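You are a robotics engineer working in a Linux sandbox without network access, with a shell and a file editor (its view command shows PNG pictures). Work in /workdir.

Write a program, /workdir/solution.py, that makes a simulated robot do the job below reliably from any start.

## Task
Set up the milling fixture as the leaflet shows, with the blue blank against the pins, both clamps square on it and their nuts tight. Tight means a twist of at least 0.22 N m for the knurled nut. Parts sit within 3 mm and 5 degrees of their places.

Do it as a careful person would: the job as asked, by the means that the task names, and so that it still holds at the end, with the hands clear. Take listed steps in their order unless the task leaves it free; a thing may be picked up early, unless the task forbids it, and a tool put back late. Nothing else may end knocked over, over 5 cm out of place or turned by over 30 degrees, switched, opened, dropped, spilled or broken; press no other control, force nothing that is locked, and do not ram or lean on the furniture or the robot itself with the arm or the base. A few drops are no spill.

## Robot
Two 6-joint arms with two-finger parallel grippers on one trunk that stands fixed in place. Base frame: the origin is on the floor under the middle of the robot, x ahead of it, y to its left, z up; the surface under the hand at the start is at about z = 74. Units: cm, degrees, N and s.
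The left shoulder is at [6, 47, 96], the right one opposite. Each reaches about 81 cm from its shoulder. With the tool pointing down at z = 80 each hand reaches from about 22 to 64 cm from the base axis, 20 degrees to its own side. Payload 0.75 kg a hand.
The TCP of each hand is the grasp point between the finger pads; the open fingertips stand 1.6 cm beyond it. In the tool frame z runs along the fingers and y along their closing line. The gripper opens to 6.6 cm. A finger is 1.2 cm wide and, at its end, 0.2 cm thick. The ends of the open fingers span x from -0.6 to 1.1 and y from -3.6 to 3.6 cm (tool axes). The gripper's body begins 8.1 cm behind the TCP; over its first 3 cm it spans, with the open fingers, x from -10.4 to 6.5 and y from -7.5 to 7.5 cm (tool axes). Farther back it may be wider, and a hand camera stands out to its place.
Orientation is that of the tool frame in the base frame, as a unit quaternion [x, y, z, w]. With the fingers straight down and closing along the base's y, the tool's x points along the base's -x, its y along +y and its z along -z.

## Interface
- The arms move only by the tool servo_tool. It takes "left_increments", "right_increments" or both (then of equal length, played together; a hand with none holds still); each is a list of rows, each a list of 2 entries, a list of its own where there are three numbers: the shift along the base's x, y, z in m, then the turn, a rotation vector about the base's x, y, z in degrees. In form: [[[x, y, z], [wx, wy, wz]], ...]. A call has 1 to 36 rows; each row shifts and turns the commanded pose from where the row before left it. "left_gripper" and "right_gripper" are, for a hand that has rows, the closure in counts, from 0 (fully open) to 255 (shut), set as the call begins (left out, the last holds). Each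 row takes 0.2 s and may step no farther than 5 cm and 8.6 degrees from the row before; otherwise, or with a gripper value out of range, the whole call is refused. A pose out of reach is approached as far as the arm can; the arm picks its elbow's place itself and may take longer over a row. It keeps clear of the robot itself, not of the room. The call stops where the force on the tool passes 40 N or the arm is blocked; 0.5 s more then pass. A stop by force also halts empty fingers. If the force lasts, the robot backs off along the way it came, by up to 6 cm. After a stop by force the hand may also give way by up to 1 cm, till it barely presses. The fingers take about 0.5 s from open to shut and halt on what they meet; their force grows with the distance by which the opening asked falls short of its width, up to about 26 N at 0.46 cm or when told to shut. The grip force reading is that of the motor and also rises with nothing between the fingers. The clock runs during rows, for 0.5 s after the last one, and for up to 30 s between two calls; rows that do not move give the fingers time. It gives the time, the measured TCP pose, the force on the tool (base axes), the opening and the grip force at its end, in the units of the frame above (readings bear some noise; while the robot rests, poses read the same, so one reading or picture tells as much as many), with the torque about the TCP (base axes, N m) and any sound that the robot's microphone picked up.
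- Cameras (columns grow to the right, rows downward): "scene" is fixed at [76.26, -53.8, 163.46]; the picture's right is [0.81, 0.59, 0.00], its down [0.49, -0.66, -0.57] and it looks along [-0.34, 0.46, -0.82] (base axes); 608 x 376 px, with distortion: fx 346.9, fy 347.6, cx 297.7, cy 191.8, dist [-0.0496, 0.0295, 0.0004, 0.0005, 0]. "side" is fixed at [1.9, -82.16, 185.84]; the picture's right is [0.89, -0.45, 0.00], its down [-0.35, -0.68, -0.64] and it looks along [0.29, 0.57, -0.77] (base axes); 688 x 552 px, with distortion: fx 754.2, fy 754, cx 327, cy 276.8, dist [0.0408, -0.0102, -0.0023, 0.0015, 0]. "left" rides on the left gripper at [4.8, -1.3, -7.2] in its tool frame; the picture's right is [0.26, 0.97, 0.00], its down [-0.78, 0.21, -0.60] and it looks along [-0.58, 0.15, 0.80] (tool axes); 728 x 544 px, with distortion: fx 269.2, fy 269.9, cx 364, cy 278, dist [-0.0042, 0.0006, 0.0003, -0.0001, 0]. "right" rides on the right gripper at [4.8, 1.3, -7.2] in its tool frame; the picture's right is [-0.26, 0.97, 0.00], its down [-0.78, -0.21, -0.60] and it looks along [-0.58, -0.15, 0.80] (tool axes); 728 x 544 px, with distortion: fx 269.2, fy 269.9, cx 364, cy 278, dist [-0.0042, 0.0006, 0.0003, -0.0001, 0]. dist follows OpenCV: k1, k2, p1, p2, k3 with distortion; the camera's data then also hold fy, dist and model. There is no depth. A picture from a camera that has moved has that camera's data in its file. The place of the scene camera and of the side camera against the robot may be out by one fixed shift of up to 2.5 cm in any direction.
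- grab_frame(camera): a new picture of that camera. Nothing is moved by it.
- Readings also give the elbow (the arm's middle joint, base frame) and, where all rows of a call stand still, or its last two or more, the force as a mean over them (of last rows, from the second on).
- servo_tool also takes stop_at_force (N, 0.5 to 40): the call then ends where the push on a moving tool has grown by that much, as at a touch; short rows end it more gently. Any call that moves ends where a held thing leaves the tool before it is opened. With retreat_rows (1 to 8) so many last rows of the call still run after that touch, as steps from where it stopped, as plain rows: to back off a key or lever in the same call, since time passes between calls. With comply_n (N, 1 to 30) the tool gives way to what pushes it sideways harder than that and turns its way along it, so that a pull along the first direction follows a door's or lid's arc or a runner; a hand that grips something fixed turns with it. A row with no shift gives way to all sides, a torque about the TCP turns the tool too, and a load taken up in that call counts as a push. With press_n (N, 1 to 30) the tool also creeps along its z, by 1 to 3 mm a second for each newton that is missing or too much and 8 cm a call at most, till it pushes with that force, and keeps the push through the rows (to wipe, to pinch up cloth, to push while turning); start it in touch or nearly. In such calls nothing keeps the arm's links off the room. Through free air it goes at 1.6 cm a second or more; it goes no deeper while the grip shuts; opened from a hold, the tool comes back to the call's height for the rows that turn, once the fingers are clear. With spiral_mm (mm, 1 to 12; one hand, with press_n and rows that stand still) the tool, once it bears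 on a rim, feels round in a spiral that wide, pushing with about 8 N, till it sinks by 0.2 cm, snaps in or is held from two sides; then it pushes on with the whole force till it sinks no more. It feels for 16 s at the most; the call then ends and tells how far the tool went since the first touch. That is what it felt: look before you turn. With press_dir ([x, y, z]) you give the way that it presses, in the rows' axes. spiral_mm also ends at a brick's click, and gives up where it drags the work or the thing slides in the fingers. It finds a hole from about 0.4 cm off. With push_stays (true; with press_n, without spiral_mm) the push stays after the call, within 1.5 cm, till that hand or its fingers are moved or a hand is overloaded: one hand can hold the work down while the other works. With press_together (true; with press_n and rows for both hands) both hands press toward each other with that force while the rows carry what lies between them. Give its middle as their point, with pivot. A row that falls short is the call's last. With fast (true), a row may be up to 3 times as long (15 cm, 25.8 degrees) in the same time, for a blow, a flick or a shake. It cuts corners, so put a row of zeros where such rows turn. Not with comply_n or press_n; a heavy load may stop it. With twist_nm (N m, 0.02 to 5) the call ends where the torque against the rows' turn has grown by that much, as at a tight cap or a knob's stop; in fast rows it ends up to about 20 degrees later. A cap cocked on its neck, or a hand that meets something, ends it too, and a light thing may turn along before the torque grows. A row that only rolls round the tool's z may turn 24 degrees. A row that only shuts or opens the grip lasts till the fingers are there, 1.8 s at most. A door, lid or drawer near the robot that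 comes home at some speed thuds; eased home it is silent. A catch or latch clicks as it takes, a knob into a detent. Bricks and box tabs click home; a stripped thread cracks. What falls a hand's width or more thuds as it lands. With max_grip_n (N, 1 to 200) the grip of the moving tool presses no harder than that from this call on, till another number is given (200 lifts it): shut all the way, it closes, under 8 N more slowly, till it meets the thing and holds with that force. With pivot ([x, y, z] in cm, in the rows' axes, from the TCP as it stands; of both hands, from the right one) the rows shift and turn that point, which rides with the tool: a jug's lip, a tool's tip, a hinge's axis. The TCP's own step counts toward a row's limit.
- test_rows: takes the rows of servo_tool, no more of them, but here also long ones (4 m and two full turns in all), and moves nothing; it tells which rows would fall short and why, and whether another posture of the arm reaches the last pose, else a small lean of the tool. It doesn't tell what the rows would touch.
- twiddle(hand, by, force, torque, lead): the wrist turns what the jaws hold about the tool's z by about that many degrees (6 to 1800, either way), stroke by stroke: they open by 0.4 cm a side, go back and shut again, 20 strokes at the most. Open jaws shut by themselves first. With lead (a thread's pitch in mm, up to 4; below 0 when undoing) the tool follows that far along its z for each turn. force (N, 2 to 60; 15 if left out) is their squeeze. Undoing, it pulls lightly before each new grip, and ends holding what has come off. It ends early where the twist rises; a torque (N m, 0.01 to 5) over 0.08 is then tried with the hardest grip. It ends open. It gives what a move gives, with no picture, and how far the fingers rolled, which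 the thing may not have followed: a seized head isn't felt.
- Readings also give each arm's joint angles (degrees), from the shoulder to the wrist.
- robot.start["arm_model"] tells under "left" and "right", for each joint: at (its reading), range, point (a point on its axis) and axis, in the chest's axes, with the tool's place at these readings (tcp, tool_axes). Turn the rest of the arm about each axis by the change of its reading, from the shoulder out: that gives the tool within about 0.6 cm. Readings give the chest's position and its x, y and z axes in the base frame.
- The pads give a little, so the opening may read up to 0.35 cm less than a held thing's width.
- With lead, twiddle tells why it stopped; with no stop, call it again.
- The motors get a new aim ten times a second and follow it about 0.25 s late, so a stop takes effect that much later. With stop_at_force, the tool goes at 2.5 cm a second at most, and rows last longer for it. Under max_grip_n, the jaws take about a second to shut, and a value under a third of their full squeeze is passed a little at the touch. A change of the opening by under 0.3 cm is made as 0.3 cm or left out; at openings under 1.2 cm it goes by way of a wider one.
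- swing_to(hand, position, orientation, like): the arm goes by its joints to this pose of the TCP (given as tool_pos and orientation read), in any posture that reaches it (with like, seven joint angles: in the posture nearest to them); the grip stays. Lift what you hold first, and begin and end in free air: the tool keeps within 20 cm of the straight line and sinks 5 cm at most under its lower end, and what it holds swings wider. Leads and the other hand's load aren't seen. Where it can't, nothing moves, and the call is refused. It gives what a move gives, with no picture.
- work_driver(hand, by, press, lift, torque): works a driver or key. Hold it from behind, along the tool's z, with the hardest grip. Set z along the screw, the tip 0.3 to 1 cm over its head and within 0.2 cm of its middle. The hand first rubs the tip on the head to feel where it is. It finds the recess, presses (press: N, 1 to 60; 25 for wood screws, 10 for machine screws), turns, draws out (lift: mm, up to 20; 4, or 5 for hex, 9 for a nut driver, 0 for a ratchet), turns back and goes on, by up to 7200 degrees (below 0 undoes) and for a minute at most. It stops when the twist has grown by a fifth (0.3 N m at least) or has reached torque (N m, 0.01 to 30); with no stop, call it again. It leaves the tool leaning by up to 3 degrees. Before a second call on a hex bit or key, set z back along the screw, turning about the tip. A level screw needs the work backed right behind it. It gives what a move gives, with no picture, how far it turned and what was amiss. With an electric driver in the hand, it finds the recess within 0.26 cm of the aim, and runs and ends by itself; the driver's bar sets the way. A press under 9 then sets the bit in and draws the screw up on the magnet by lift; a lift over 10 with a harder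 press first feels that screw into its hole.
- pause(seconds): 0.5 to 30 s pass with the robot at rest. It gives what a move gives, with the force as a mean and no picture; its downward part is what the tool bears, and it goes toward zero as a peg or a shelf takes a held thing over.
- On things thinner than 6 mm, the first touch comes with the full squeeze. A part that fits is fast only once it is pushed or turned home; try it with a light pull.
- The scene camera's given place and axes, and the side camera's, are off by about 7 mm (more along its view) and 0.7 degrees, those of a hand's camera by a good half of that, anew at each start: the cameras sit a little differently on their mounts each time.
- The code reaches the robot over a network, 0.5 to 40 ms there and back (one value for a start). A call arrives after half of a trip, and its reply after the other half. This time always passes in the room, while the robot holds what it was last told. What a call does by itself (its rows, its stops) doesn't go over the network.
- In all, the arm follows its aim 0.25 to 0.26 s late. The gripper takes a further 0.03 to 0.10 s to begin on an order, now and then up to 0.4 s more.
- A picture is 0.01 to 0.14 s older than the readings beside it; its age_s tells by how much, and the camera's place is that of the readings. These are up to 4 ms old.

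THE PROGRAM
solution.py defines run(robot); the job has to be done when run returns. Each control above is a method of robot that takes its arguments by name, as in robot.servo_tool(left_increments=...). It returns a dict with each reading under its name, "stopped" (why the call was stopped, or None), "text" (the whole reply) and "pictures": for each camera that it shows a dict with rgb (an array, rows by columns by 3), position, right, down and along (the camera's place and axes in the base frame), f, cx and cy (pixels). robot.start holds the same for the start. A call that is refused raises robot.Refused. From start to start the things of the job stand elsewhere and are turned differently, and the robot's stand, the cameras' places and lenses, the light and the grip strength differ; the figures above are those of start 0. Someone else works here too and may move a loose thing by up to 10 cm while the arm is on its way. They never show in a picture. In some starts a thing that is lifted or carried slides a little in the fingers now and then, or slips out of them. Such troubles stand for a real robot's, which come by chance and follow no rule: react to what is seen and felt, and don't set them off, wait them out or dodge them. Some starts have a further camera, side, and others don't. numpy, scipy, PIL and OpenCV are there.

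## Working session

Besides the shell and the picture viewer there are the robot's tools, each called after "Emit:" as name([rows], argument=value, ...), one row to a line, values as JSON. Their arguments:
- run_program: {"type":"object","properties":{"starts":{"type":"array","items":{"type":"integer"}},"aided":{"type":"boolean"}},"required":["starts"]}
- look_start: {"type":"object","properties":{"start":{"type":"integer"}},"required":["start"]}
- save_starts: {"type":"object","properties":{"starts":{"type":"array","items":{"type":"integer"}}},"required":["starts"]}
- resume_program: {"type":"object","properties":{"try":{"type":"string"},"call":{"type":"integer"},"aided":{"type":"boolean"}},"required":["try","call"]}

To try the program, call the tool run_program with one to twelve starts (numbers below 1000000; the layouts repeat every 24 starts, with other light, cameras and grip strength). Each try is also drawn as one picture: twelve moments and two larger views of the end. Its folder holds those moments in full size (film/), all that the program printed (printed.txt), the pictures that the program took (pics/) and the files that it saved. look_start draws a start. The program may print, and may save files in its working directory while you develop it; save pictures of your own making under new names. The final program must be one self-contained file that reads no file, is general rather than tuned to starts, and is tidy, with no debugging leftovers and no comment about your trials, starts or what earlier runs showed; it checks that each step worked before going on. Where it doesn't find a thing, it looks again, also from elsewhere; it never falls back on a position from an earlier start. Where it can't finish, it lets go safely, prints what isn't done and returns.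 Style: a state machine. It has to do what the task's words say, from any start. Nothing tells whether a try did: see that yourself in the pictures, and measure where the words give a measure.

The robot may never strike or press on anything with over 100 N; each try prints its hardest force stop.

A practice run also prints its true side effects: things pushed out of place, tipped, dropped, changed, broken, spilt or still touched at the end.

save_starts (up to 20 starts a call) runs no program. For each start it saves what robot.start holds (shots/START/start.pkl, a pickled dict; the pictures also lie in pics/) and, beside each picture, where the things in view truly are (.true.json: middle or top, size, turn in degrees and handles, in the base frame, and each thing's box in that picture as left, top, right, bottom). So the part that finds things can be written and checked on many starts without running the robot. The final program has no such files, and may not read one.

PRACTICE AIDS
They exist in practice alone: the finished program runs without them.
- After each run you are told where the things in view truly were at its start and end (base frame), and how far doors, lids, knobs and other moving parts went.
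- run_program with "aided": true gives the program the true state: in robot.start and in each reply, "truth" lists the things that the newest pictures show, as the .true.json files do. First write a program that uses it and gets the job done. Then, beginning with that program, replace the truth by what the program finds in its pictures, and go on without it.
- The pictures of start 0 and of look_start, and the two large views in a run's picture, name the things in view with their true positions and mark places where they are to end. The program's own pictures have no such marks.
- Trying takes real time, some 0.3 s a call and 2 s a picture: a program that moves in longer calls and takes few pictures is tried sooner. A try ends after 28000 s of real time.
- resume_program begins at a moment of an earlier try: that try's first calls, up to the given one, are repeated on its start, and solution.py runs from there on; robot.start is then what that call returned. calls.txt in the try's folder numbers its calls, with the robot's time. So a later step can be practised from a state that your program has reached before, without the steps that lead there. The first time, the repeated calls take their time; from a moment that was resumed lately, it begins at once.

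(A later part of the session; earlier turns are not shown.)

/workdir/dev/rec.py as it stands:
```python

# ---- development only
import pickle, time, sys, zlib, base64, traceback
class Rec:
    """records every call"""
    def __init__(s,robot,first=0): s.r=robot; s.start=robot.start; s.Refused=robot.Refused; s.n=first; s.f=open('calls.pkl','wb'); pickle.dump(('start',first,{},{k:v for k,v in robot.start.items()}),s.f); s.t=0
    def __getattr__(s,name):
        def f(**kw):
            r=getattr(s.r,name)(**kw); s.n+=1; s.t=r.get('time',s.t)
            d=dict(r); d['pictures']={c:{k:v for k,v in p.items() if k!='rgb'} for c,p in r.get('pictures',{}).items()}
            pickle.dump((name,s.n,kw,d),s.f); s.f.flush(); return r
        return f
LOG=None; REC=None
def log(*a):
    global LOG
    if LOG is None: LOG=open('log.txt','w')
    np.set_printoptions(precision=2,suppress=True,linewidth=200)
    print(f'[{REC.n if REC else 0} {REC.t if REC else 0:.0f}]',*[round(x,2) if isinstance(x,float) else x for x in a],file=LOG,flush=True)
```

```bash
cd /workdir && ls && ls src dev && wc -l src/* && cat dev/build.sh
```

```text
__pycache__
dev
pics
runs
shots
solution.py
src
start0
dev:
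an.py
base.py
build.sh
cal.pkl
cal.py
cl.py
dry.py
geo.py
hook.py
ins.py
l00.png
l03.png
l20.png
l23.png
lag.py
lag2.py
lag3.py
lay.py
lay2.py
ld.py
m.png
m2.png
mock.py
mont.py
rec.py
sheet.py
sol.py
summ.py
summ2.py
t.py
t1.py
t10.py
t11.py
t12.py
t13.py
t14.py
t15.py
t2.py
t3.py
t4.py
t5.py
t6.py
t7.py
t8.py
t9.py
vis.py
x1.py
x2.py
x3.py
x4.py
x5.py
x6.py
x7.py

src:
00_head.py
10_arm.py
20_plate.py
30_shapes.py
40_world.py
42_find.py
45_scout.py
50_plan.py
55_handle.py
57_screw.py
60_job.py
  101 src/00_head.py
  261 src/10_arm.py
  225 src/20_plate.py
  286 src/30_shapes.py
  106 src/40_world.py
  175 src/42_find.py
   57 src/45_scout.py
  241 src/50_plan.py
  135 src/55_handle.py
   35 src/57_screw.py
  293 src/60_job.py
 1915 total
#!/bin/bash
# build.sh extra...  -> solution.py
cd /workdir; cat src/*.py "$@" > solution.py; cat src/*.py dev/rec.py dev/t.py > dev/sol.py; python3 -m py_compile solution.py
```

```bash
cd /workdir && cat src/00_head.py src/10_arm.py
```

```text
"""Sets up the milling fixture: rest buttons, locating pins, heel posts, blank, clamps, washers, nuts.

Lengths are in cm and angles in radians; poses are 4 x 4 matrices in the base frame.
"""
import collections
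import enum
import functools
import itertools
import time
from dataclasses import dataclass

import cv2
import numpy as np
from scipy.optimize import least_squares
from scipy.spatial import ConvexHull

cv2.setNumThreads(1)
DEG = np.pi / 180
UP = np.array([0.0, 0.0, 1.0])


class Trouble(Exception):
    """A step did not work as expected."""


# ---------------------------------------------------------------- geometry

def rot(vector):
    return cv2.Rodrigues(np.asarray(vector, float))[0]


def rotvec(matrix):
    return cv2.Rodrigues(np.ascontiguousarray(matrix[:3, :3]))[0].ravel()


def rot_y(angle):
    c, s = np.cos(angle), np.sin(angle)
    return np.array([[c, 0, s], [0, 1, 0], [-s, 0, c]])


def rot_z(angle):
    c, s = np.cos(angle), np.sin(angle)
    return np.array([[c, -s, 0], [s, c, 0], [0, 0, 1]])


def frame(position=(0, 0, 0), rotation=np.eye(3)):
    pose = np.eye(4)
    pose[:3, :3], pose[:3, 3] = rotation, position
    return pose


def inverse(pose):
    return frame(-pose[:3, :3].T @ pose[:3, 3], pose[:3, :3].T)


def carry(pose, points):
    return np.asarray(points, float) @ pose[:3, :3].T + pose[:3, 3]


def shifted(pose, shift):
    return frame(pose[:3, 3] + shift, pose[:3, :3])


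def twist(start, end):
    """The shift and the turn that lead from one pose to another."""
    return np.r_[end[:3, 3] - start[:3, 3], rotvec(end[:3, :3] @ start[:3, :3].T)]


def twisted(pose, step):
    return frame(pose[:3, 3] + step[:3], rot(step[3:]) @ pose[:3, :3])


def tool_frame(position, heading, lean):
    """Fingers down, closing level and across the heading, tips leaning out along the heading."""
    return frame(position, rot_z(heading) @ rot_y(np.pi - lean))


def from_axes(position, axes):
    u, _, v = np.linalg.svd(np.array(axes, float).T)
    return frame(position, u @ v)


def from_quaternion(position, quaternion):
    *axis, w = quaternion
    size = np.linalg.norm(axis)
    return frame(position, rot(np.array(axis) / max(size, 1e-9) * 2 * np.arctan2(size, w)))


def to_quaternion(pose):
    vector = rotvec(pose)
    angle = np.linalg.norm(vector)
    return [*(vector / max(angle, 1e-9) * np.sin(angle / 2)), np.cos(angle / 2)]


def wrap(angle, period=2 * np.pi):
    return (angle + period / 2) % period - period / 2


def unit(vector):
    return vector / np.maximum(np.linalg.norm(vector, axis=-1, keepdims=True), 1e-9)


# ---------------------------------------------------------------- arms

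UPPER_ARM, FOREARM, HAND = np.array([5.957, 0, 30.007]), 30.0, 19.98
ELBOW_STRAIGHT = np.arctan2(UPPER_ARM[0], UPPER_ARM[2])
JOINT_LOW = np.array([-170, -95, 30, -120, 12, -165]) * DEG
JOINT_HIGH = np.array([170, 66, 165, 120, 120, 165]) * DEG
FULL_OPENING, FINGERTIP = 6.6, np.array([0.38, 0, 1.3])


def chain(shoulder, q):
    """The tool's pose, and a point on and the direction of each joint's axis."""
    base = rot_z(q[0])
    upper = base @ rot_y(q[1])
    fore = upper @ rot_y(q[2])
    rolled = fore @ rot_z(q[3])
    tool = rolled @ rot_y(q[4]) @ rot_z(q[5])
    elbow = shoulder + upper @ UPPER_ARM
    wrist = elbow + fore[:, 2] * FOREARM
    points = np.array([shoulder, shoulder, elbow, wrist, wrist, wrist])
    axes = np.array([UP, base[:, 1], base[:, 1], fore[:, 2], rolled[:, 1], tool[:, 2]])
    return frame(wrist + tool[:, 2] * HAND, tool), points, axes


def jacobian(shoulder, q):
    tool, points, axes = chain(shoulder, q)
    return np.vstack([np.cross(axes, tool[:3, 3] - points).T, axes.T])


def joints_at(shoulder, pose):
    """The elbow-up joint angles for a tool pose, or None where it is out of reach."""
    wrist = pose[:3, 3] - pose[:3, 2] * HAND - shoulder
    upper = np.linalg.norm(UPPER_ARM)
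    cos = (wrist @ wrist - upper ** 2 - FOREARM ** 2) / (2 * upper * FOREARM)
    if abs(cos) > 1:
        return None
    bend, swing = np.arccos(cos), np.arctan2(wrist[1], wrist[0])
    lift = np.arctan2(np.hypot(*wrist[:2]), wrist[2]) - np.arctan2(FOREARM * np.sin(bend), upper + FOREARM * cos)
    m = (rot_z(swing) @ rot_y(lift + bend)).T @ pose[:3, :3]
    return np.array([swing, lift - ELBOW_STRAIGHT, bend + ELBOW_STRAIGHT, np.arctan2(m[1, 2], m[0, 2]),
                     np.arccos(np.clip(m[2, 2], -1, 1)), np.arctan2(m[2, 1], -m[2, 0])])


class Arm:
    """One arm, steered by its joints. It learns how far each soft joint stays behind its command."""

    def __init__(self, link, side):
        self.link, self.side = link, side
        start = link.reading
        model, picture = start["arm_model"][side], start["pictures"][side]
        chest = np.array(start["chest position"])
        self.shoulder = np.round(chest + model["point"][1], 1)
        tool = from_axes(chest + model["tcp"], model["tool_axes"])
        tool[:3, 3] = start[side + "_tool_pos"]
        self.nominal_mount = inverse(tool) @ camera_pose(picture)
        self.mount = self.nominal_mount.copy()
        self.offsets, self.footing, self.trim = np.zeros(6), np.eye(4), np.zeros(3)
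        self.wood = None
        self.aim = tool
        self.in_step = False
        self.load = 0.0
        # Per joint, the lag by its own weight, by friction, by friction under weight, and per kg carried.
        self.lag = np.array([[0, 0.3, 0, 0], [-1.28, 0.18, 0.58, -0.9], [-0.6, 0.3, 0.15, -1.0],
                             [-0.9, 0.15, 0, -2], [-0.6, 0.1, 0, -2], [0, 0.3, 0, 0]]) * DEG
        self.lag_doubt = np.array([np.diag(np.square([0.12, 0.07, 0.07, 0.5]) * DEG ** 2)] * 6)
        self.q = None
        self.update()

    # ----- readings

    def update(self):
        """Merge the rounded readings into one set of joint angles."""
        reading, side = self.link.reading, self.side
        mirror = -1 if side == "left" else 1
        read = np.array(reading[side + "_joint angles"])[[0, 1, 3, 4, 5, 6]] * [mirror, 1, 1, mirror, 1, mirror] * DEG
        tool = from_quaternion(reading[side + "_tool_pos"], reading[side + "_orientation"])
        weight = 1 / np.r_[[0.008] * 3, [0.04 * DEG] * 3]
        design = np.vstack([jacobian(self.shoulder, read) * weight[:, None], np.eye(6) / (0.03 * DEG)])
        miss = np.r_[twist(chain(self.shoulder, read)[0], tool) * weight, np.zeros(6)]
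        self.q = read + np.linalg.lstsq(design, miss, rcond=None)[0]
        self.width = reading[side + "_width"]
        self.force = np.array(reading[side + "_force"])

    def pose_at(self, q):
        return shifted(self.footing @ chain(self.shoulder, q + self.offsets)[0], self.trim)

    @property
    def pose(self):
        return self.pose_at(self.q)

    def solve(self, pose, slack=0.0):
        """The joint readings that put the tool truly at a pose, or None."""
        q = joints_at(self.shoulder, inverse(self.footing) @ shifted(pose, -self.trim))
        if q is None:
            return None
        q = q - self.offsets
        return q if np.all((q > JOINT_LOW - slack) & (q < JOINT_HIGH + slack)) else None

    def need(self, pose):
        q = self.solve(pose, 6 * DEG)
        if q is None:
            raise Trouble(f"a pose is out of the {self.side} arm's reach")
        return q

    def bearing(self, position):
        return np.arctan2(position[1] - self.shoulder[1], position[0] - self.shoulder[0])

    # ----- the lag of the joints

    def levers(self, q, sense):
        tool, points, axes = chain(self.shoulder, q)
        masses = np.array([points[2], points[3], tool[:3, 3] - 11 * tool[:3, 2], tool[:3, 3]])
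        lever = -np.cross(axes[None], masses[:, None] - points[None])[..., 2]
        lever[0, 2:] = lever[1, 3:] = 0
        own = np.array([0.9, 0.6, 1.0, 0]) @ lever / [1, 100, 55, 12, 12, 12]
        carried = self.load * lever[3] / [1, 55, 35, 20, 20, 20]
        return np.stack([own, sense, sense * np.abs(own + 0.7 * carried), carried], axis=1)

    def lag_at(self, q, sense):
        return (self.levers(q, sense) * self.lag).sum(axis=1)

    def learn_lag(self, sense, slid):
        seen = joints_at(self.shoulder, self.aim) - self.q
        for j, x in enumerate(self.levers(self.q, sense)):
            if slid[j]:
                spread = self.lag_doubt[j] @ x
                gain = spread / (x @ spread + (0.25 * DEG) ** 2)
                self.lag[j] += gain * np.clip(seen[j] - x @ self.lag[j], -0.8 * DEG, 0.8 * DEG)
                self.lag_doubt[j] -= np.outer(gain, spread)

    # ----- commands

    def send(self, commands, rest=0, **options):
        """Play commanded joint angles as rows."""
        rows = []
        for q in commands:
            pose = chain(self.shoulder, q)[0]
            step = twist(self.aim, pose)
            count = int(max(np.linalg.norm(step[:3]) / 4.9, np.linalg.norm(step[3:]) / (8.5 * DEG))) + 1
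            rows += [[list(step[:3] / count / 100), list(step[3:] / count / DEG)]] * count
            self.aim = pose
        rows += [[[0, 0, 0], [0, 0, 0]]] * rest
        for first in range(0, len(rows), 36):
            reply = self.link.call("servo_tool", **{self.side + "_increments": rows[first:first + 36]}, **options)
            if reply["stopped"]:
                self.aim, self.in_step = chain(self.shoulder, self.q + self.lag_at(self.q, np.zeros(6)))[0], False
                raise Stopped(reply["stopped"])

    def get_in_step(self):
        """Give the arm an absolute command, so that the commanded pose is known again."""
        self.aim = chain(self.shoulder, self.q + self.lag_at(self.q, np.zeros(6)))[0]
        self.link.call("swing_to", hand=self.side, position=list(self.aim[:3, 3]), orientation=to_quaternion(self.aim),
                       like=list(self.link.reading[self.side + "_joint angles"]))
        self.in_step = True

    def follow(self, path, free=True, **options):
        """Go through joint readings, one a row, each commanded ahead by the lag."""
        if not self.in_step:
            self.get_in_step()
        start, commands, last, sense = self.q, [], self.q, np.zeros(6)
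        for q in path:
            moves = np.abs(q - last) > 0.06 * DEG
            sense, last = np.where(moves, np.sign(q - last), sense), np.where(moves, q, last)
            commands.append(q + self.lag_at(q, sense))
        self.send(commands, **options)
        if free:
            self.learn_lag(sense, (self.q - start) * sense > 0.5 * DEG)

    def way(self, start, pose, pace, straight):
        """Joint readings, one a row, that lead from others to a pose: straight for the tool, or even in the joints."""
        first, goal = self.pose_at(start), self.need(pose)
        step = twist(first, pose)
        turn = max(np.linalg.norm(step[3:]), np.abs(goal - start).max())
        rows = max(np.linalg.norm(step[:3]) / pace, turn / (min(pace, 4) * 2 * DEG))
        count = int(rows) + (2 if rows > 0.6 else 1) + (rows > 3)
        speeds = np.minimum(np.minimum(np.arange(1, count + 1) * 0.55, np.arange(count, 0, -1) * 0.35), 1)
        fractions = np.cumsum(speeds) / speeds.sum()
        return [self.need(twisted(first, step * f)) if straight else start + (goal - start) * f for f in fractions]

    def swing(self, pose, pace=4.0, **options):
        self.follow(self.way(self.q, pose, pace, False), **options)

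    def line(self, pose, pace=1.5, **options):
        self.follow(self.way(self.q, pose, pace, True), **options)

    def raised(self, pose, height, back=0.0):
        """A pose lifted to a height, and drawn toward the shoulder by at least so much or until it is in reach."""
        inward = unit((self.shoulder - pose[:3, 3]) * [1, 1, 0])
        for more in np.arange(0, 12, 0.5):
            result = shifted(pose, max(0, height - pose[2, 3]) * UP + (back + more) * inward)
            if self.solve(result, 3 * DEG) is not None:
                return result
        return shifted(pose, max(0, height - pose[2, 3]) * UP)

    def settle(self, pose, within, tries=2):
        """Aim anew until the fingertips are within so much of their place along each base axis."""
        for _ in range(tries):
            if np.all(np.abs(carry(pose, FINGERTIP) - carry(self.pose, FINGERTIP)) < within):
                break
            self.follow([self.need(pose)], free=False)

    def opened(self, opening):
        """The option that sets the fingers as a call begins."""
        return {self.side + "_gripper": round(float(np.clip(255 * (1 - opening / FULL_OPENING), 0, 255)))}

    def grip(self, opening):
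        self.send([], rest=1, **self.opened(opening))

    def press(self, force, **options):
        """Let the robot push the tool straight down; the commanded pose is then no longer known."""
        self.in_step = False
        self.link.call("servo_tool", **{self.side + "_increments": [[[0, 0, 0], [0, 0, 0]]] * 2}, press_n=force,
                       press_dir=[0, 0, -1], **options)

    # ----- the hand's camera

    def adjust(self, errors):
        """Take on the errors of the joints' readings, of the camera's mount and of the shoulder's place."""
        self.offsets, self.mount = errors[:6], twisted(self.nominal_mount, errors[6:12])
        self.footing = moved(np.eye(4), np.r_[errors[12:], 0], self.shoulder)

    def true_camera(self, nominal):
        return self.pose_at(joints_at(self.shoulder, nominal @ inverse(self.nominal_mount))) @ self.mount

    def look(self):
        time.sleep(0.25)
        view = View(self.link.picture(self.side))
        view.arm, view.opening = self, self.width
        return self.place(view)

    def place(self, view):
        """Give a picture the pose that the best known errors imply."""
        view.pose = self.true_camera(view.nominal)
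        view.tool = view.pose @ inverse(self.mount)
        view.fingers = fingers_at(view.tool, view.opening)
        return view


class Stopped(Trouble):
    """A move ended early."""


class Link:
    """Passes calls to the robot and keeps both arms' readings fresh."""

    def __init__(self, robot):
        self.robot, self.reading = robot, robot.start
        self.arms = {side: Arm(self, side) for side in ("left", "right")}

    def call(self, name, **arguments):
        try:
            self.reading = getattr(self.robot, name)(**arguments)
        except self.robot.Refused as refusal:
            raise Trouble(f"{name} was refused: {refusal}") from refusal
        for arm in self.arms.values():
            arm.update()
        return self.reading

    def picture(self, camera):
        return self.robot.grab_frame(camera=camera)["pictures"][camera]
```

```bash
cd /workdir && cat src/20_plate.py src/30_shapes.py
```

```text
# ---------------------------------------------------------------- pictures

def camera_pose(picture):
    return from_axes(picture["position"], [picture["right"], picture["down"], picture["along"]])


class View:
    """A picture, its lens and the best known pose of its camera."""

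    def __init__(self, picture):
        self.rgb = np.asarray(picture["rgb"], np.uint8)
        self.nominal = self.pose = camera_pose(picture)
        self.focal = np.array([picture["f"], picture.get("fy", picture["f"])], float)
        self.centre = np.array([picture["cx"], picture["cy"]], float)
        self.lens = np.array(picture.get("dist", np.zeros(5)), float)
        self.arm = self.tool = self.opening = self.field = self.colours = None
        self.fingers = []

    @property
    def eye(self):
        return self.pose[:3, 3]

    def project(self, points, pose=None):
        pose = self.pose if pose is None else pose
        local = (np.asarray(points, float) - pose[:3, 3]) @ pose[:3, :3]
        depth = np.maximum(local[..., 2], 1e-3)
        x, y = local[..., 0] / depth, local[..., 1] / depth
        k1, k2, p1, p2, _ = self.lens
        r = np.minimum(x * x + y * y, 4)
        swell = 1 + k1 * r + k2 * r * r
        bent = [x * swell + 2 * p1 * x * y + p2 * (r + 2 * x * x), y * swell + p1 * (r + 2 * y * y) + 2 * p2 * x * y]
        return np.stack(bent, axis=-1) * self.focal + self.centre

    def rays(self, pixels):
        matrix = np.array([[self.focal[0], 0, self.centre[0]], [0, self.focal[1], self.centre[1]], [0, 0, 1]])
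        flat = cv2.undistortPoints(np.asarray(pixels, float).reshape(-1, 1, 2), matrix, self.lens).reshape(-1, 2)
        return unit(np.c_[flat, np.ones(len(flat))] @ self.pose[:3, :3].T)

    def on_level(self, pixels, height):
        rays = self.rays(pixels)
        return self.eye + rays * ((height - self.eye[2]) / np.minimum(rays[:, 2], -1e-3))[:, None]

    def sample(self, image, points, outside=np.nan):
        return sample(image, self.project(points), outside)


def sample(image, pixels, outside=np.nan):
    """Interpolated values of an image at pixels of any shape."""
    flat = np.clip(pixels, -9, 9999).astype(np.float32).reshape(-1, 2)
    count, columns = len(flat), 1024
    flat = np.vstack([flat, np.zeros((-count % columns, 2), np.float32)]).reshape(-1, columns, 2)
    values = cv2.remap(image, flat, None, cv2.INTER_LINEAR, borderValue=(outside,) * 4)
    return values.reshape((-1,) + image.shape[2:])[:count].reshape(pixels.shape[:-1] + image.shape[2:])


def level_grid(centre, half_x, half_y, per_cm):
    x, y = np.meshgrid(np.arange(-half_x, half_x, 1 / per_cm), np.arange(-half_y, half_y, 1 / per_cm), indexing="ij")
    return np.stack([x, y, np.zeros_like(x)], axis=-1) + centre


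def disc(radius, half):
    steps = np.arange(-half, half + 1)
    return np.clip(radius + 0.5 - np.hypot(*np.meshgrid(steps, steps)), 0, 1).astype(np.float32)


# ---------------------------------------------------------------- the plate

PLATE_HEIGHT, PLATE_HALF = 2.4, np.array([8.0, 12.0])
HOLE_RADIUS = 0.44
HOLES = np.array([[2 * row - 5, 8 - 2 * column, 0] for row in range(6) for column in range(9)], float)
BUTTON_HOLES, PIN_HOLES, POST_HOLES, STUD_HOLES = (20, 13, 24), (9, 1, 7), (47, 51), (29, 33)
RINGS = np.full(len(HOLES), "-")
RINGS[list(BUTTON_HOLES)], RINGS[list(PIN_HOLES)], RINGS[list(POST_HOLES)] = "y", "w", "r"


def dark_spots(view, centre):
    """Hole-like spots on the level of the plate, each with the colour of the ring round it."""
    per_cm = 12
    grid = level_grid(centre, 22, 28, per_cm)
    image = view.sample(view.rgb.astype(np.float32), grid, 0)
    light = image.max(axis=2)
    inner, ring = disc(0.33 * per_cm, 12), disc(0.8 * per_cm, 12) - disc(0.58 * per_cm, 12)
    around = cv2.erode(cv2.blur(light, (3, 3)), (ring > 0.5).astype(np.uint8))
    contrast = cv2.GaussianBlur((around - cv2.filter2D(light, -1, inner / inner.sum())) / (around + 15), (0, 0), 1.2)
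    peaks = (contrast == cv2.dilate(contrast, np.ones((11, 11)))) & (contrast > 0.15)
    colours = cv2.filter2D(image, -1, ring / ring.sum())[peaks] + 1
    if len(colours) < 10:
        return grid[:0, 0], RINGS[:0]
    red, green, blue = (colours / np.median(colours, axis=0)).T
    white = np.minimum(np.minimum(red, green), blue) > 1.2
    return grid[peaks], np.select([red > 1.35 * green, green > 1.35 * blue, white], ["r", "y", "w"], "-")


def match_holes(view, centre):
    """Recognise the plate's pattern with no more than a rough camera pose: hole numbers and their pixels."""
    spots, colours = dark_spots(view, centre)
    seen, pattern = spots[:, 0] + 1j * spots[:, 1], HOLES[:, 0] + 1j * HOLES[:, 1]
    flat = np.c_[np.ones(len(HOLES)), HOLES[:, :2]]
    curved = np.c_[flat, HOLES[:, :2] ** 2, HOLES[:, 0] * HOLES[:, 1]]
    pairs = [(i, j) for i in np.flatnonzero(np.isin(colours, ["r", "y"])) for j in np.flatnonzero(RINGS == colours[i])]
    best, match = 24, None
    for (i, j), (k, m) in itertools.combinations(pairs, 2):
        scale = (seen[i] - seen[k]) / (pattern[j] - pattern[m]) if j != m else 0
        if not 0.75 < abs(scale) < 1.3:
            continue
        expected = seen[i] + scale * (pattern - pattern[j])
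        for _ in range(4):
            distance = np.abs(expected[:, None] - seen)
            nearest, close = distance.argmin(axis=1), distance.min(axis=1) < 0.5
            if close.sum() < 6:
                break
            design = flat if close.sum() < 14 else curved
            expected = design @ np.linalg.lstsq(design[close], seen[nearest[close]], rcond=1e-4)[0]
        agree = RINGS == colours[nearest]
        score = close.sum() + 3 * (close & agree & (RINGS != "-")).sum() - 3 * (close & ~agree).sum()
        if score > best:
            best, match = score, (np.flatnonzero(close), view.project(spots[nearest[close]]))
    return match


def measure_holes(view, plate, camera):
    """Hole numbers and exact pixels, near where a camera pose expects them."""
    per_cm, half, reach = 16, 10, 7
    offsets = level_grid(np.zeros(3), (half + reach + 0.5) / per_cm, (half + reach + 0.5) / per_cm, per_cm)
    offsets[..., :2] += 0.5 / per_cm
    pixels = view.project(carry(plate, HOLES[:, None, None] + offsets), camera)
    patches = sample(view.rgb.max(axis=2).astype(np.float32), pixels)
    template, mask = -disc(HOLE_RADIUS * per_cm, half), disc(0.62 * per_cm, half)
    numbers, places = [], []
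    for number, patch in enumerate(patches):
        if np.isnan(patch).any() or number in STUD_HOLES:
            continue
        fit = np.nan_to_num(cv2.matchTemplate(patch, template, cv2.TM_CCOEFF_NORMED, mask=mask), posinf=0)
        i, j = np.unravel_index(fit.argmax(), fit.shape)
        if fit[i, j] > 0.8 and 0 < min(i, j) and max(i, j) < 2 * reach:
            peak = [(a - c) / (2 * (a - 2 * b + c) - 1e-9) for a, b, c in (fit[i - 1:i + 2, j], fit[i, j - 1:j + 2])]
            numbers.append(number)
            places.append(HOLES[number] + np.array([i - reach + peak[0], j - reach + peak[1], 0]) / per_cm)
    return np.array(numbers, int), view.project(carry(plate, np.reshape(places, (-1, 3))), camera)


def resect(view, points, pixels, camera, doubt=(3, 0.2)):
    """The camera pose that shows points at pixels, its covariance, and each point's miss in pixels."""
    prior = 0.15 / np.repeat(doubt, 3)

    def misses(step):
        return np.r_[(view.project(points, twisted(camera, step)) - pixels).ravel(), step * prior]

    fit = least_squares(misses, np.zeros(6), loss="cauchy", f_scale=0.4, x_scale=np.repeat([1, 0.05], 3))
    covariance = np.linalg.inv(fit.jac.T @ fit.jac + np.diag(prior ** 2) * 1e-3) * 0.2 ** 2
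    return twisted(camera, fit.x), covariance, np.linalg.norm(fit.fun[:-6].reshape(-1, 2), axis=1)


def sight_plate(view, plate, camera, least=10, doubt=(3, 0.2)):
    """The camera's pose and covariance from the holes in its picture, or None."""
    for _ in range(2):
        numbers, pixels = measure_holes(view, plate, camera)
        if len(numbers) < least:
            return None
        camera, covariance, miss = resect(view, carry(plate, HOLES[numbers]), pixels, camera, doubt)
    return (camera, covariance) if (miss < 0.5).sum() >= least else None


class Survey:
    """Finds the plate, and by it each arm's joint offsets and camera mount."""

    DOUBT = np.r_[np.array([1.2, 0.3, 0.3, 3, 3, 3]) * DEG, [0.4] * 3, [0.4 * DEG] * 3, [0.5] * 3, [0.3 * DEG] * 2]

    def __init__(self, arms, bench):
        self.arms, self.bench = list(arms), bench
        self.plate = None
        self.sightings = []
        self.values = np.zeros(4 + len(self.DOUBT) * len(self.arms))

    def count(self, arm):
        return sum(sighting[0] is arm for sighting in self.sightings)

    def add(self, view):
        """Use a hand camera's picture if it shows the plate."""
        camera, plate = view.pose, self.plate
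        if self.count(view.arm) < 4:
            guess = np.r_[view.on_level(view.centre * [1, 0.6], self.bench)[0, :2], self.bench + PLATE_HEIGHT]
            match = match_holes(view, guess if plate is None else plate[:3, 3])
            if match is None:
                return False
            if plate is None:
                plate = self.place_plate(HOLES[match[0]], view.on_level(match[1], guess[2]))
            camera = resect(view, carry(plate, HOLES[match[0]]), match[1], camera)[0]
        found = sight_plate(view, plate, camera)
        if found is None:
            return False
        if self.plate is None:
            self.plate = plate
            self.values[:4] = *plate[:3, 3], rotvec(plate)[2]
        noise = np.diag(np.r_[[0.015] * 3, [0.04 * DEG] * 3] ** 2)
        whiten = np.linalg.cholesky(np.linalg.inv(found[1] + noise)).T
        self.sightings.append((view.arm, view.nominal, inverse(plate) @ found[0], whiten))
        return True

    @staticmethod
    def place_plate(holes, places):
        a, b = holes - holes.mean(axis=0), places - places.mean(axis=0)
        turn = rot_z(np.arctan2(np.cross(a, b)[:, 2].sum(), (a * b).sum()))
        return frame(places.mean(axis=0) - turn @ holes.mean(axis=0), turn)

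    def adopt(self, values):
        self.values, self.plate = values, frame(values[:3], rot_z(values[3]))
        for arm, errors in zip(self.arms, values[4:].reshape(len(self.arms), -1)):
            arm.adjust(errors)

    def solve(self):
        """Fit everything to all sightings; gives the typical miss, in units of its expected size."""
        doubt = np.tile(self.DOUBT, len(self.arms))

        def misses(values):
            self.adopt(values.copy())
            rows = [whiten @ twist(arm.true_camera(nominal), self.plate @ seen)
                    for arm, nominal, seen, whiten in self.sightings]
            return np.r_[np.ravel(rows), values[4:] / doubt, (values[2] - self.bench - PLATE_HEIGHT) / 0.5]

        fit = least_squares(misses, self.values, loss="soft_l1", f_scale=2, x_scale=np.r_[1, 1, 1, 0.02, doubt],
                            ftol=1e-4, max_nfev=30)
        self.adopt(fit.x)
        return np.sqrt(np.mean(fit.fun[:6 * len(self.sightings)] ** 2))

# ---------------------------------------------------------------- shapes

def circle(radius, height, count=24):
    angles = (np.arange(count) + 0.5) * 2 * np.pi / count
    return np.c_[radius * np.cos(angles), radius * np.sin(angles), np.full(count, height)]


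def box(xs, ys, zs):
    return np.array(list(itertools.product(xs, ys, zs)), float)


def rectangle(xs, ys, height):
    return box(xs, ys, [height])[[0, 1, 3, 2]]


def between(start, end, spacing):
    count = max(1, round(np.linalg.norm(np.subtract(end, start)) / spacing))
    return start + np.subtract(end, start) * ((np.arange(count) + 0.5) / count)[:, None]


class Shape:
    """A body made of convex solids, with the edges by which a camera knows it."""

    def __init__(self, spacing=0.2):
        self.spacing = spacing
        self.solids, self.barrels = [], []
        self.corners, self.points, self.tangents = np.zeros((3, 0, 3))

    def solid(self, corners):
        self.solids.append(np.unique(ConvexHull(corners).equations.round(3), axis=0))
        self.corners = np.vstack([self.corners, corners])
        self.middle = (self.corners.min(axis=0) + self.corners.max(axis=0)) / 2
        self.radius = np.linalg.norm(self.corners - self.middle, axis=1).max()
        return self

    def edges(self, starts, ends):
        for start, end in zip(starts, ends):
            points = between(start, end, self.spacing)
            self.points = np.vstack([self.points, points])
            self.tangents = np.vstack([self.tangents, np.tile(unit(end - start), (len(points), 1))])
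        return self

    def loop(self, corners):
        return self.edges(corners, np.roll(corners, -1, axis=0))

    def rim(self, radius, height):
        return self.loop(circle(radius, height, max(16, round(2 * np.pi * radius / self.spacing))))

    def barrel(self, radius, bottom, top):
        self.barrels.append((radius, between([0, 0, bottom], [0, 0, top], self.spacing)))
        return self.solid(np.vstack([circle(radius, bottom, 16), circle(radius, top, 16)]))

    def prism(self, near, far):
        return self.solid(np.vstack([near, far])).loop(near).loop(far).edges(near, far)

    def block(self, xs, ys, zs):
        return self.prism(rectangle(xs, ys, zs[0]), rectangle(xs, ys, zs[1]))

    def skin(self):
        """Points on the body that anything running into it would meet."""
        sides = [axis[::2] + offset for radius, axis in self.barrels for offset in circle(radius, 0, 8)]
        return np.vstack([self.points[::2], *sides])

    def distance(self, points):
        """How far points in the shape's frame lie outside it, at the least."""
        return np.min([(points @ planes[:, :3].T + planes[:, 3]).max(axis=-1) for planes in self.solids], axis=0)

    def hides(self, points, eye, margin):
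        """Which points lie behind the shape, grown by a margin; all in the shape's frame."""
        hidden = np.zeros(len(points), bool)
        for planes in self.solids:
            gap = points @ planes[:, :3].T + planes[:, 3] - margin
            slope = (eye - points) @ planes[:, :3].T
            cross = -gap / np.where(slope == 0, 1e-9, slope)
            enter = np.where(slope < 0, cross, 0).max(axis=1).clip(min=0)
            hidden |= enter < np.where(slope >= 0, cross, 1).min(axis=1).clip(max=1)
        return hidden

    def outline(self, eye):
        """Points and directions of the edges and silhouettes seen from an eye; all in the shape's frame."""
        points, tangents = [self.points], [self.tangents]
        for radius, axis in self.barrels:
            turn = np.arccos(min(1, radius / max(np.hypot(*eye[:2]), 1e-6)))
            for angle in np.arctan2(eye[1], eye[0]) + np.array([turn, -turn]):
                points.append(axis + radius * np.array([np.cos(angle), np.sin(angle), 0]))
                tangents.append(np.tile(UP, (len(axis), 1)))
        points, tangents = np.vstack(points), np.vstack(tangents)
        seen = ~self.hides(points, eye, -0.015) & (np.abs((unit(eye - points) * tangents).sum(axis=1)) < 0.97)
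        return points[seen], tangents[seen]


SHANK, HEAD_RADIUS, SHANK_RADIUS = 1.4, 0.7, 0.39


def peg_shape(length, bevel):
    shape = Shape(0.16).barrel(SHANK_RADIUS, 0.18, SHANK).barrel(HEAD_RADIUS, SHANK, length - bevel)
    shape.rim(SHANK_RADIUS, 0.18).rim(HEAD_RADIUS, SHANK).rim(HEAD_RADIUS, length - bevel)
    if bevel > 0.1:
        shape.solid(np.vstack([circle(HEAD_RADIUS, length - bevel, 16), circle(HEAD_RADIUS - bevel, length, 16)]))
        shape.rim(HEAD_RADIUS - bevel, length)
    return shape


def clamp_shape():
    """A strap clamp, its slot on the z axis and its nose toward -x."""
    side = np.array([[-2.8, 0, 0], [5.2, 0, 0], [5.2, 0, 1.2], [-1.5, 0, 1.2], [-2.8, 0, 0.5]])
    slot = circle(0.475, 1.2, 16)
    slot[:, 0] += 0.25 * np.sign(slot[:, 0])
    return Shape(0.25).prism(side - [0, 1.2, 0], side + [0, 1.2, 0]).loop(slot)


def finger_shape(side):
    """A finger, its pad in the plane y = 0."""
    shape = Shape(0.5)
    sections = [rectangle(xs, side * np.array(ys), z) for xs, ys, z in (
        ((-0.2, 0.95), (0, 0.2), 1.6), ((-2.2, 2.15), (0.5, 2.5), -4.0), ((-2.6, 3.3), (0.6, 2.9), -5.2),
        ((-2.0, 3.0), (0.7, 2.9), -7.3))]
    for near, far in zip(sections, sections[1:]):
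        shape.prism(near, far)
    return shape


def plate_shape():
    shape = Shape(0.5).block((-8, 8), (-12, 12), (-PLATE_HEIGHT, 0))
    for corner in box((-6.7, 6.7), (-10.7, 10.7), [0]):
        shape.prism(corner + circle(0.7, 0, 8), corner + circle(0.7, 0.7, 8))
    return shape


def board_shape():
    shape = Shape(0.5).block((-6, 6), (-2.5, 2.5), (0, 0.8))
    for x in (-3, 3):
        shape.solid(np.vstack([circle(0.8, 0.8, 8), circle(0.8, 1.7, 8)]) + [x, 0, 0])
    return shape


def leaflet_shape():
    """A sheet that leans back from its foot on the y axis, with the base under it."""
    sheet = np.array([[0, -21, 0.3], [0, 21, 0.3], [14.1, 21, 26.7], [14.1, -21, 26.7]])
    shape = Shape(0.8).solid(np.vstack([sheet, rectangle((0, 19.5), (-21, 21), 0)])).loop(sheet)
    shape.skin = np.vstack([between(a, b, 2) for a, b in zip(between(*sheet[:2], 2), between(*sheet[:1:-1], 2))])
    return shape


def palm_shape():
    """The gripper behind its fingers: rail, camera, bracket and motor."""
    shape = Shape().solid(box((-3, 3.5), (-7.5, 7.5), (-11, -7.3))).solid(box((3.5, 6.8), (-3, 3), (-11, -6.3)))
    return shape.solid(box((-10.4, 0), (-3, 3), (-15, -9))).solid(box((-4.5, 5), (-4.5, 4.5), (-24, -11)))


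SHAPES = {
    "button": peg_shape(2.6, 0.03),
    "pin": peg_shape(3.6, 0.2),
    "post": peg_shape(3.8, 0.03),
    "blank": Shape(0.4).block((-1.9, 1.9), (-7.5, 7.5), (0, 1.2)),
    "clamp": clamp_shape(),
    "washer": Shape().barrel(1.1, 0, 0.4).rim(1.1, 0.38).rim(1.1, 0.02).rim(0.44, 0.38),
    "nut": Shape(0.25).barrel(1.5, 0.5, 1.65).barrel(0.9, 0, 0.5).rim(1.5, 1.65).rim(1.5, 0.5).rim(0.42, 1.7),
    "stud": Shape().barrel(0.39, 0, 4.85).rim(0.39, 4.85),
    "stand": Shape(0.7).block((-7, 7), (-7.5, 7.5), (0, 2.2)),
    "board": board_shape(),
    "plate": plate_shape(),
    "leaflet": leaflet_shape(),
}
FINGERS, PALM = {side: finger_shape(side) for side in (1, -1)}, palm_shape()


def fingers_at(tool, opening):
    return [(FINGERS[side], tool @ frame([0, side * opening / 2, 0])) for side in FINGERS]


# ---------------------------------------------------------------- fitting shapes to pictures

def edge_field(view):
    """Per pixel, how clear an edge runs through it, as a vector at twice the angle of the edge's normal."""
    if view.field is None:
        tone = np.log(cv2.GaussianBlur(view.rgb.astype(np.float32), (0, 0), 0.8) + 25)
        tone += 4 * (tone - tone.mean(axis=2, keepdims=True))
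        dx, dy = cv2.Sobel(tone, -1, 1, 0, scale=1 / 8), cv2.Sobel(tone, -1, 0, 1, scale=1 / 8)
        doubled = np.stack([(dx * dx - dy * dy).mean(axis=2), 2 * (dx * dy).mean(axis=2)], axis=-1)
        size = np.linalg.norm(doubled, axis=2) + 1e-9
        ridge = np.maximum(np.sqrt(size) - 0.9 * cv2.GaussianBlur(np.sqrt(size), (0, 0), 2.0), 0)
        view.field = doubled * (ridge / (ridge + 0.008) / size)[..., None]
    return view.field


def in_sight(view, points, bodies):
    """Which points are in the picture and hidden neither by the hand's fingers nor by the given bodies."""
    pixels = view.project(points)
    seen = np.all((pixels > 4) & (pixels < np.array(view.rgb.shape[1::-1]) - 5), axis=1)
    seen &= (points - view.eye) @ view.pose[:3, 2] > 2
    way = unit(points.mean(axis=0) - view.eye)
    spread = np.linalg.norm(points - points.mean(axis=0), axis=1).max()
    for shape, pose in [*view.fingers, *bodies]:
        if np.linalg.norm(np.cross(carry(pose, shape.middle) - view.eye, way)) < shape.radius + spread:
            back = inverse(pose)
            seen &= ~shape.hides(carry(back, points + 0.15 * unit(view.eye - points)), carry(back, view.eye), 0.04)
    return seen


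class Trace:
    """A shape's outline in a picture, and how it moves when the shape does."""

    def __init__(self, view, shape, pose, bodies=()):
        self.view = view
        points, tangents = shape.outline(carry(inverse(pose), view.eye))
        points, tangents = carry(pose, points), tangents @ pose[:3, :3].T
        seen = in_sight(view, points, bodies)
        self.points, self.share = points[seen], seen.mean()
        self.pixels = view.project(self.points)
        self.along = unit(view.project(self.points + 0.01 * tangents[seen]) - self.pixels)
        self.normals = self.along[:, ::-1] * [1, -1]

    def motion(self, freedoms, pivot):
        """Pixels moved per unit of each freedom: freedom by point by axis."""
        moved = self.points + 0.01 * (freedoms[:, None, :3] + np.cross(freedoms[:, None, 3:], self.points - pivot))
        return (self.view.project(moved) - self.pixels) / 0.01

    def support(self, pixels):
        """How well edges in the picture bear out each point, from -1 to 1."""
        x, y = self.normals.T
        return (sample(edge_field(self.view), pixels, 0) * np.stack([x * x - y * y, 2 * x * y], axis=1)).sum(axis=-1)

    def steps(self, offsets):
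        """The change of colour across the outline, at offsets along its normals."""
        across = np.r_[offsets - 0.6, offsets + 0.6][:, None, None] * self.normals[:, None, None]
        along = np.array([-1.0, 0, 1.0])[:, None] * self.along[:, None, None]
        colours = sample(self.view.rgb.astype(np.float32), self.pixels[:, None, None] + across + along, 0).mean(axis=2)
        step = np.linalg.norm(colours[:, :len(offsets)] - colours[:, len(offsets):], axis=-1)
        return step / (step.max(axis=1, keepdims=True) + 0.06 * (colours.mean(axis=(1, 2))[:, None] + 25))


def traces_of(shape, pose, views, bodies):
    return [trace for trace in (Trace(view, shape, pose, bodies) for view in views) if len(trace.points) >= 8]


def support_of(traces):
    return np.concatenate([trace.support(trace.pixels) for trace in traces]).mean() if traces else 0.0


def moved(pose, step, pivot):
    return frame(pivot + step[:3], rot(step[3:])) @ shifted(pose, -pivot)


def search(shape, pose, views, freedoms, bodies=(), pivot=None):
    """The best supported pose within one unit of each freedom (a row of shift and turn)."""
    pivot = carry(pose, shape.middle) if pivot is None else pivot
    traces = traces_of(shape, pose, views, bodies)
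    if not traces:
        return pose
    motions = [trace.motion(freedoms, pivot) for trace in traces]
    counts = np.max([np.linalg.norm(motion, axis=2).mean(axis=1) for motion in motions], axis=0) / 1.2
    counts = np.ceil(counts / max(1, (np.prod(2 * counts + 1) / 4000) ** (1 / len(counts)))).astype(int)
    grid = np.array(list(itertools.product(*[np.linspace(-1, 1, 2 * count + 1) for count in counts])))
    total = sum(trace.support(trace.pixels + np.tensordot(grid, motion, 1)).sum(axis=1)
                for trace, motion in zip(traces, motions))
    total = total / sum(len(trace.points) for trace in traces) - 0.02 * (grid ** 2).sum(axis=1)
    return moved(pose, grid[total.argmax()] @ freedoms, pivot)


def refine(shape, pose, views, freedoms, bodies=(), pivot=None):
    """Fit a pose that is right to about two pixels; gives it with its support."""
    pivot = carry(pose, shape.middle) if pivot is None else pivot
    offsets, total = np.arange(-3.5, 3.6, 0.5), np.zeros(len(freedoms))
    for width in (1.5, 1.0):
        traces = traces_of(shape, pose, views, bodies)
        if not traces:
            return pose, 0.0
        design = np.vstack([(trace.motion(freedoms, pivot) * trace.normals).sum(axis=2).T for trace in traces])
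        steps = np.vstack([trace.steps(offsets) for trace in traces]) ** 3
        change = np.zeros(len(freedoms))
        for _ in range(10):
            weights = steps * np.exp(-0.5 * ((offsets - (design @ change)[:, None]) / width) ** 2)
            mass = weights.sum(axis=1) + 1e-9
            weighted = design.T * mass / (mass + 0.5)
            change = np.linalg.solve(weighted @ design + 8 * np.eye(len(change)),
                                     weighted @ (weights @ offsets / mass) - 8 * total)
        pose, total = moved(pose, change @ freedoms, pivot), total + change
    return pose, support_of(traces_of(shape, pose, views, bodies))


def level_freedoms(shift, turn=0.0, rise=0.0):
    sizes = np.array([shift, shift, rise, 0, 0, turn])
    return np.diag(sizes)[sizes > 0]
```

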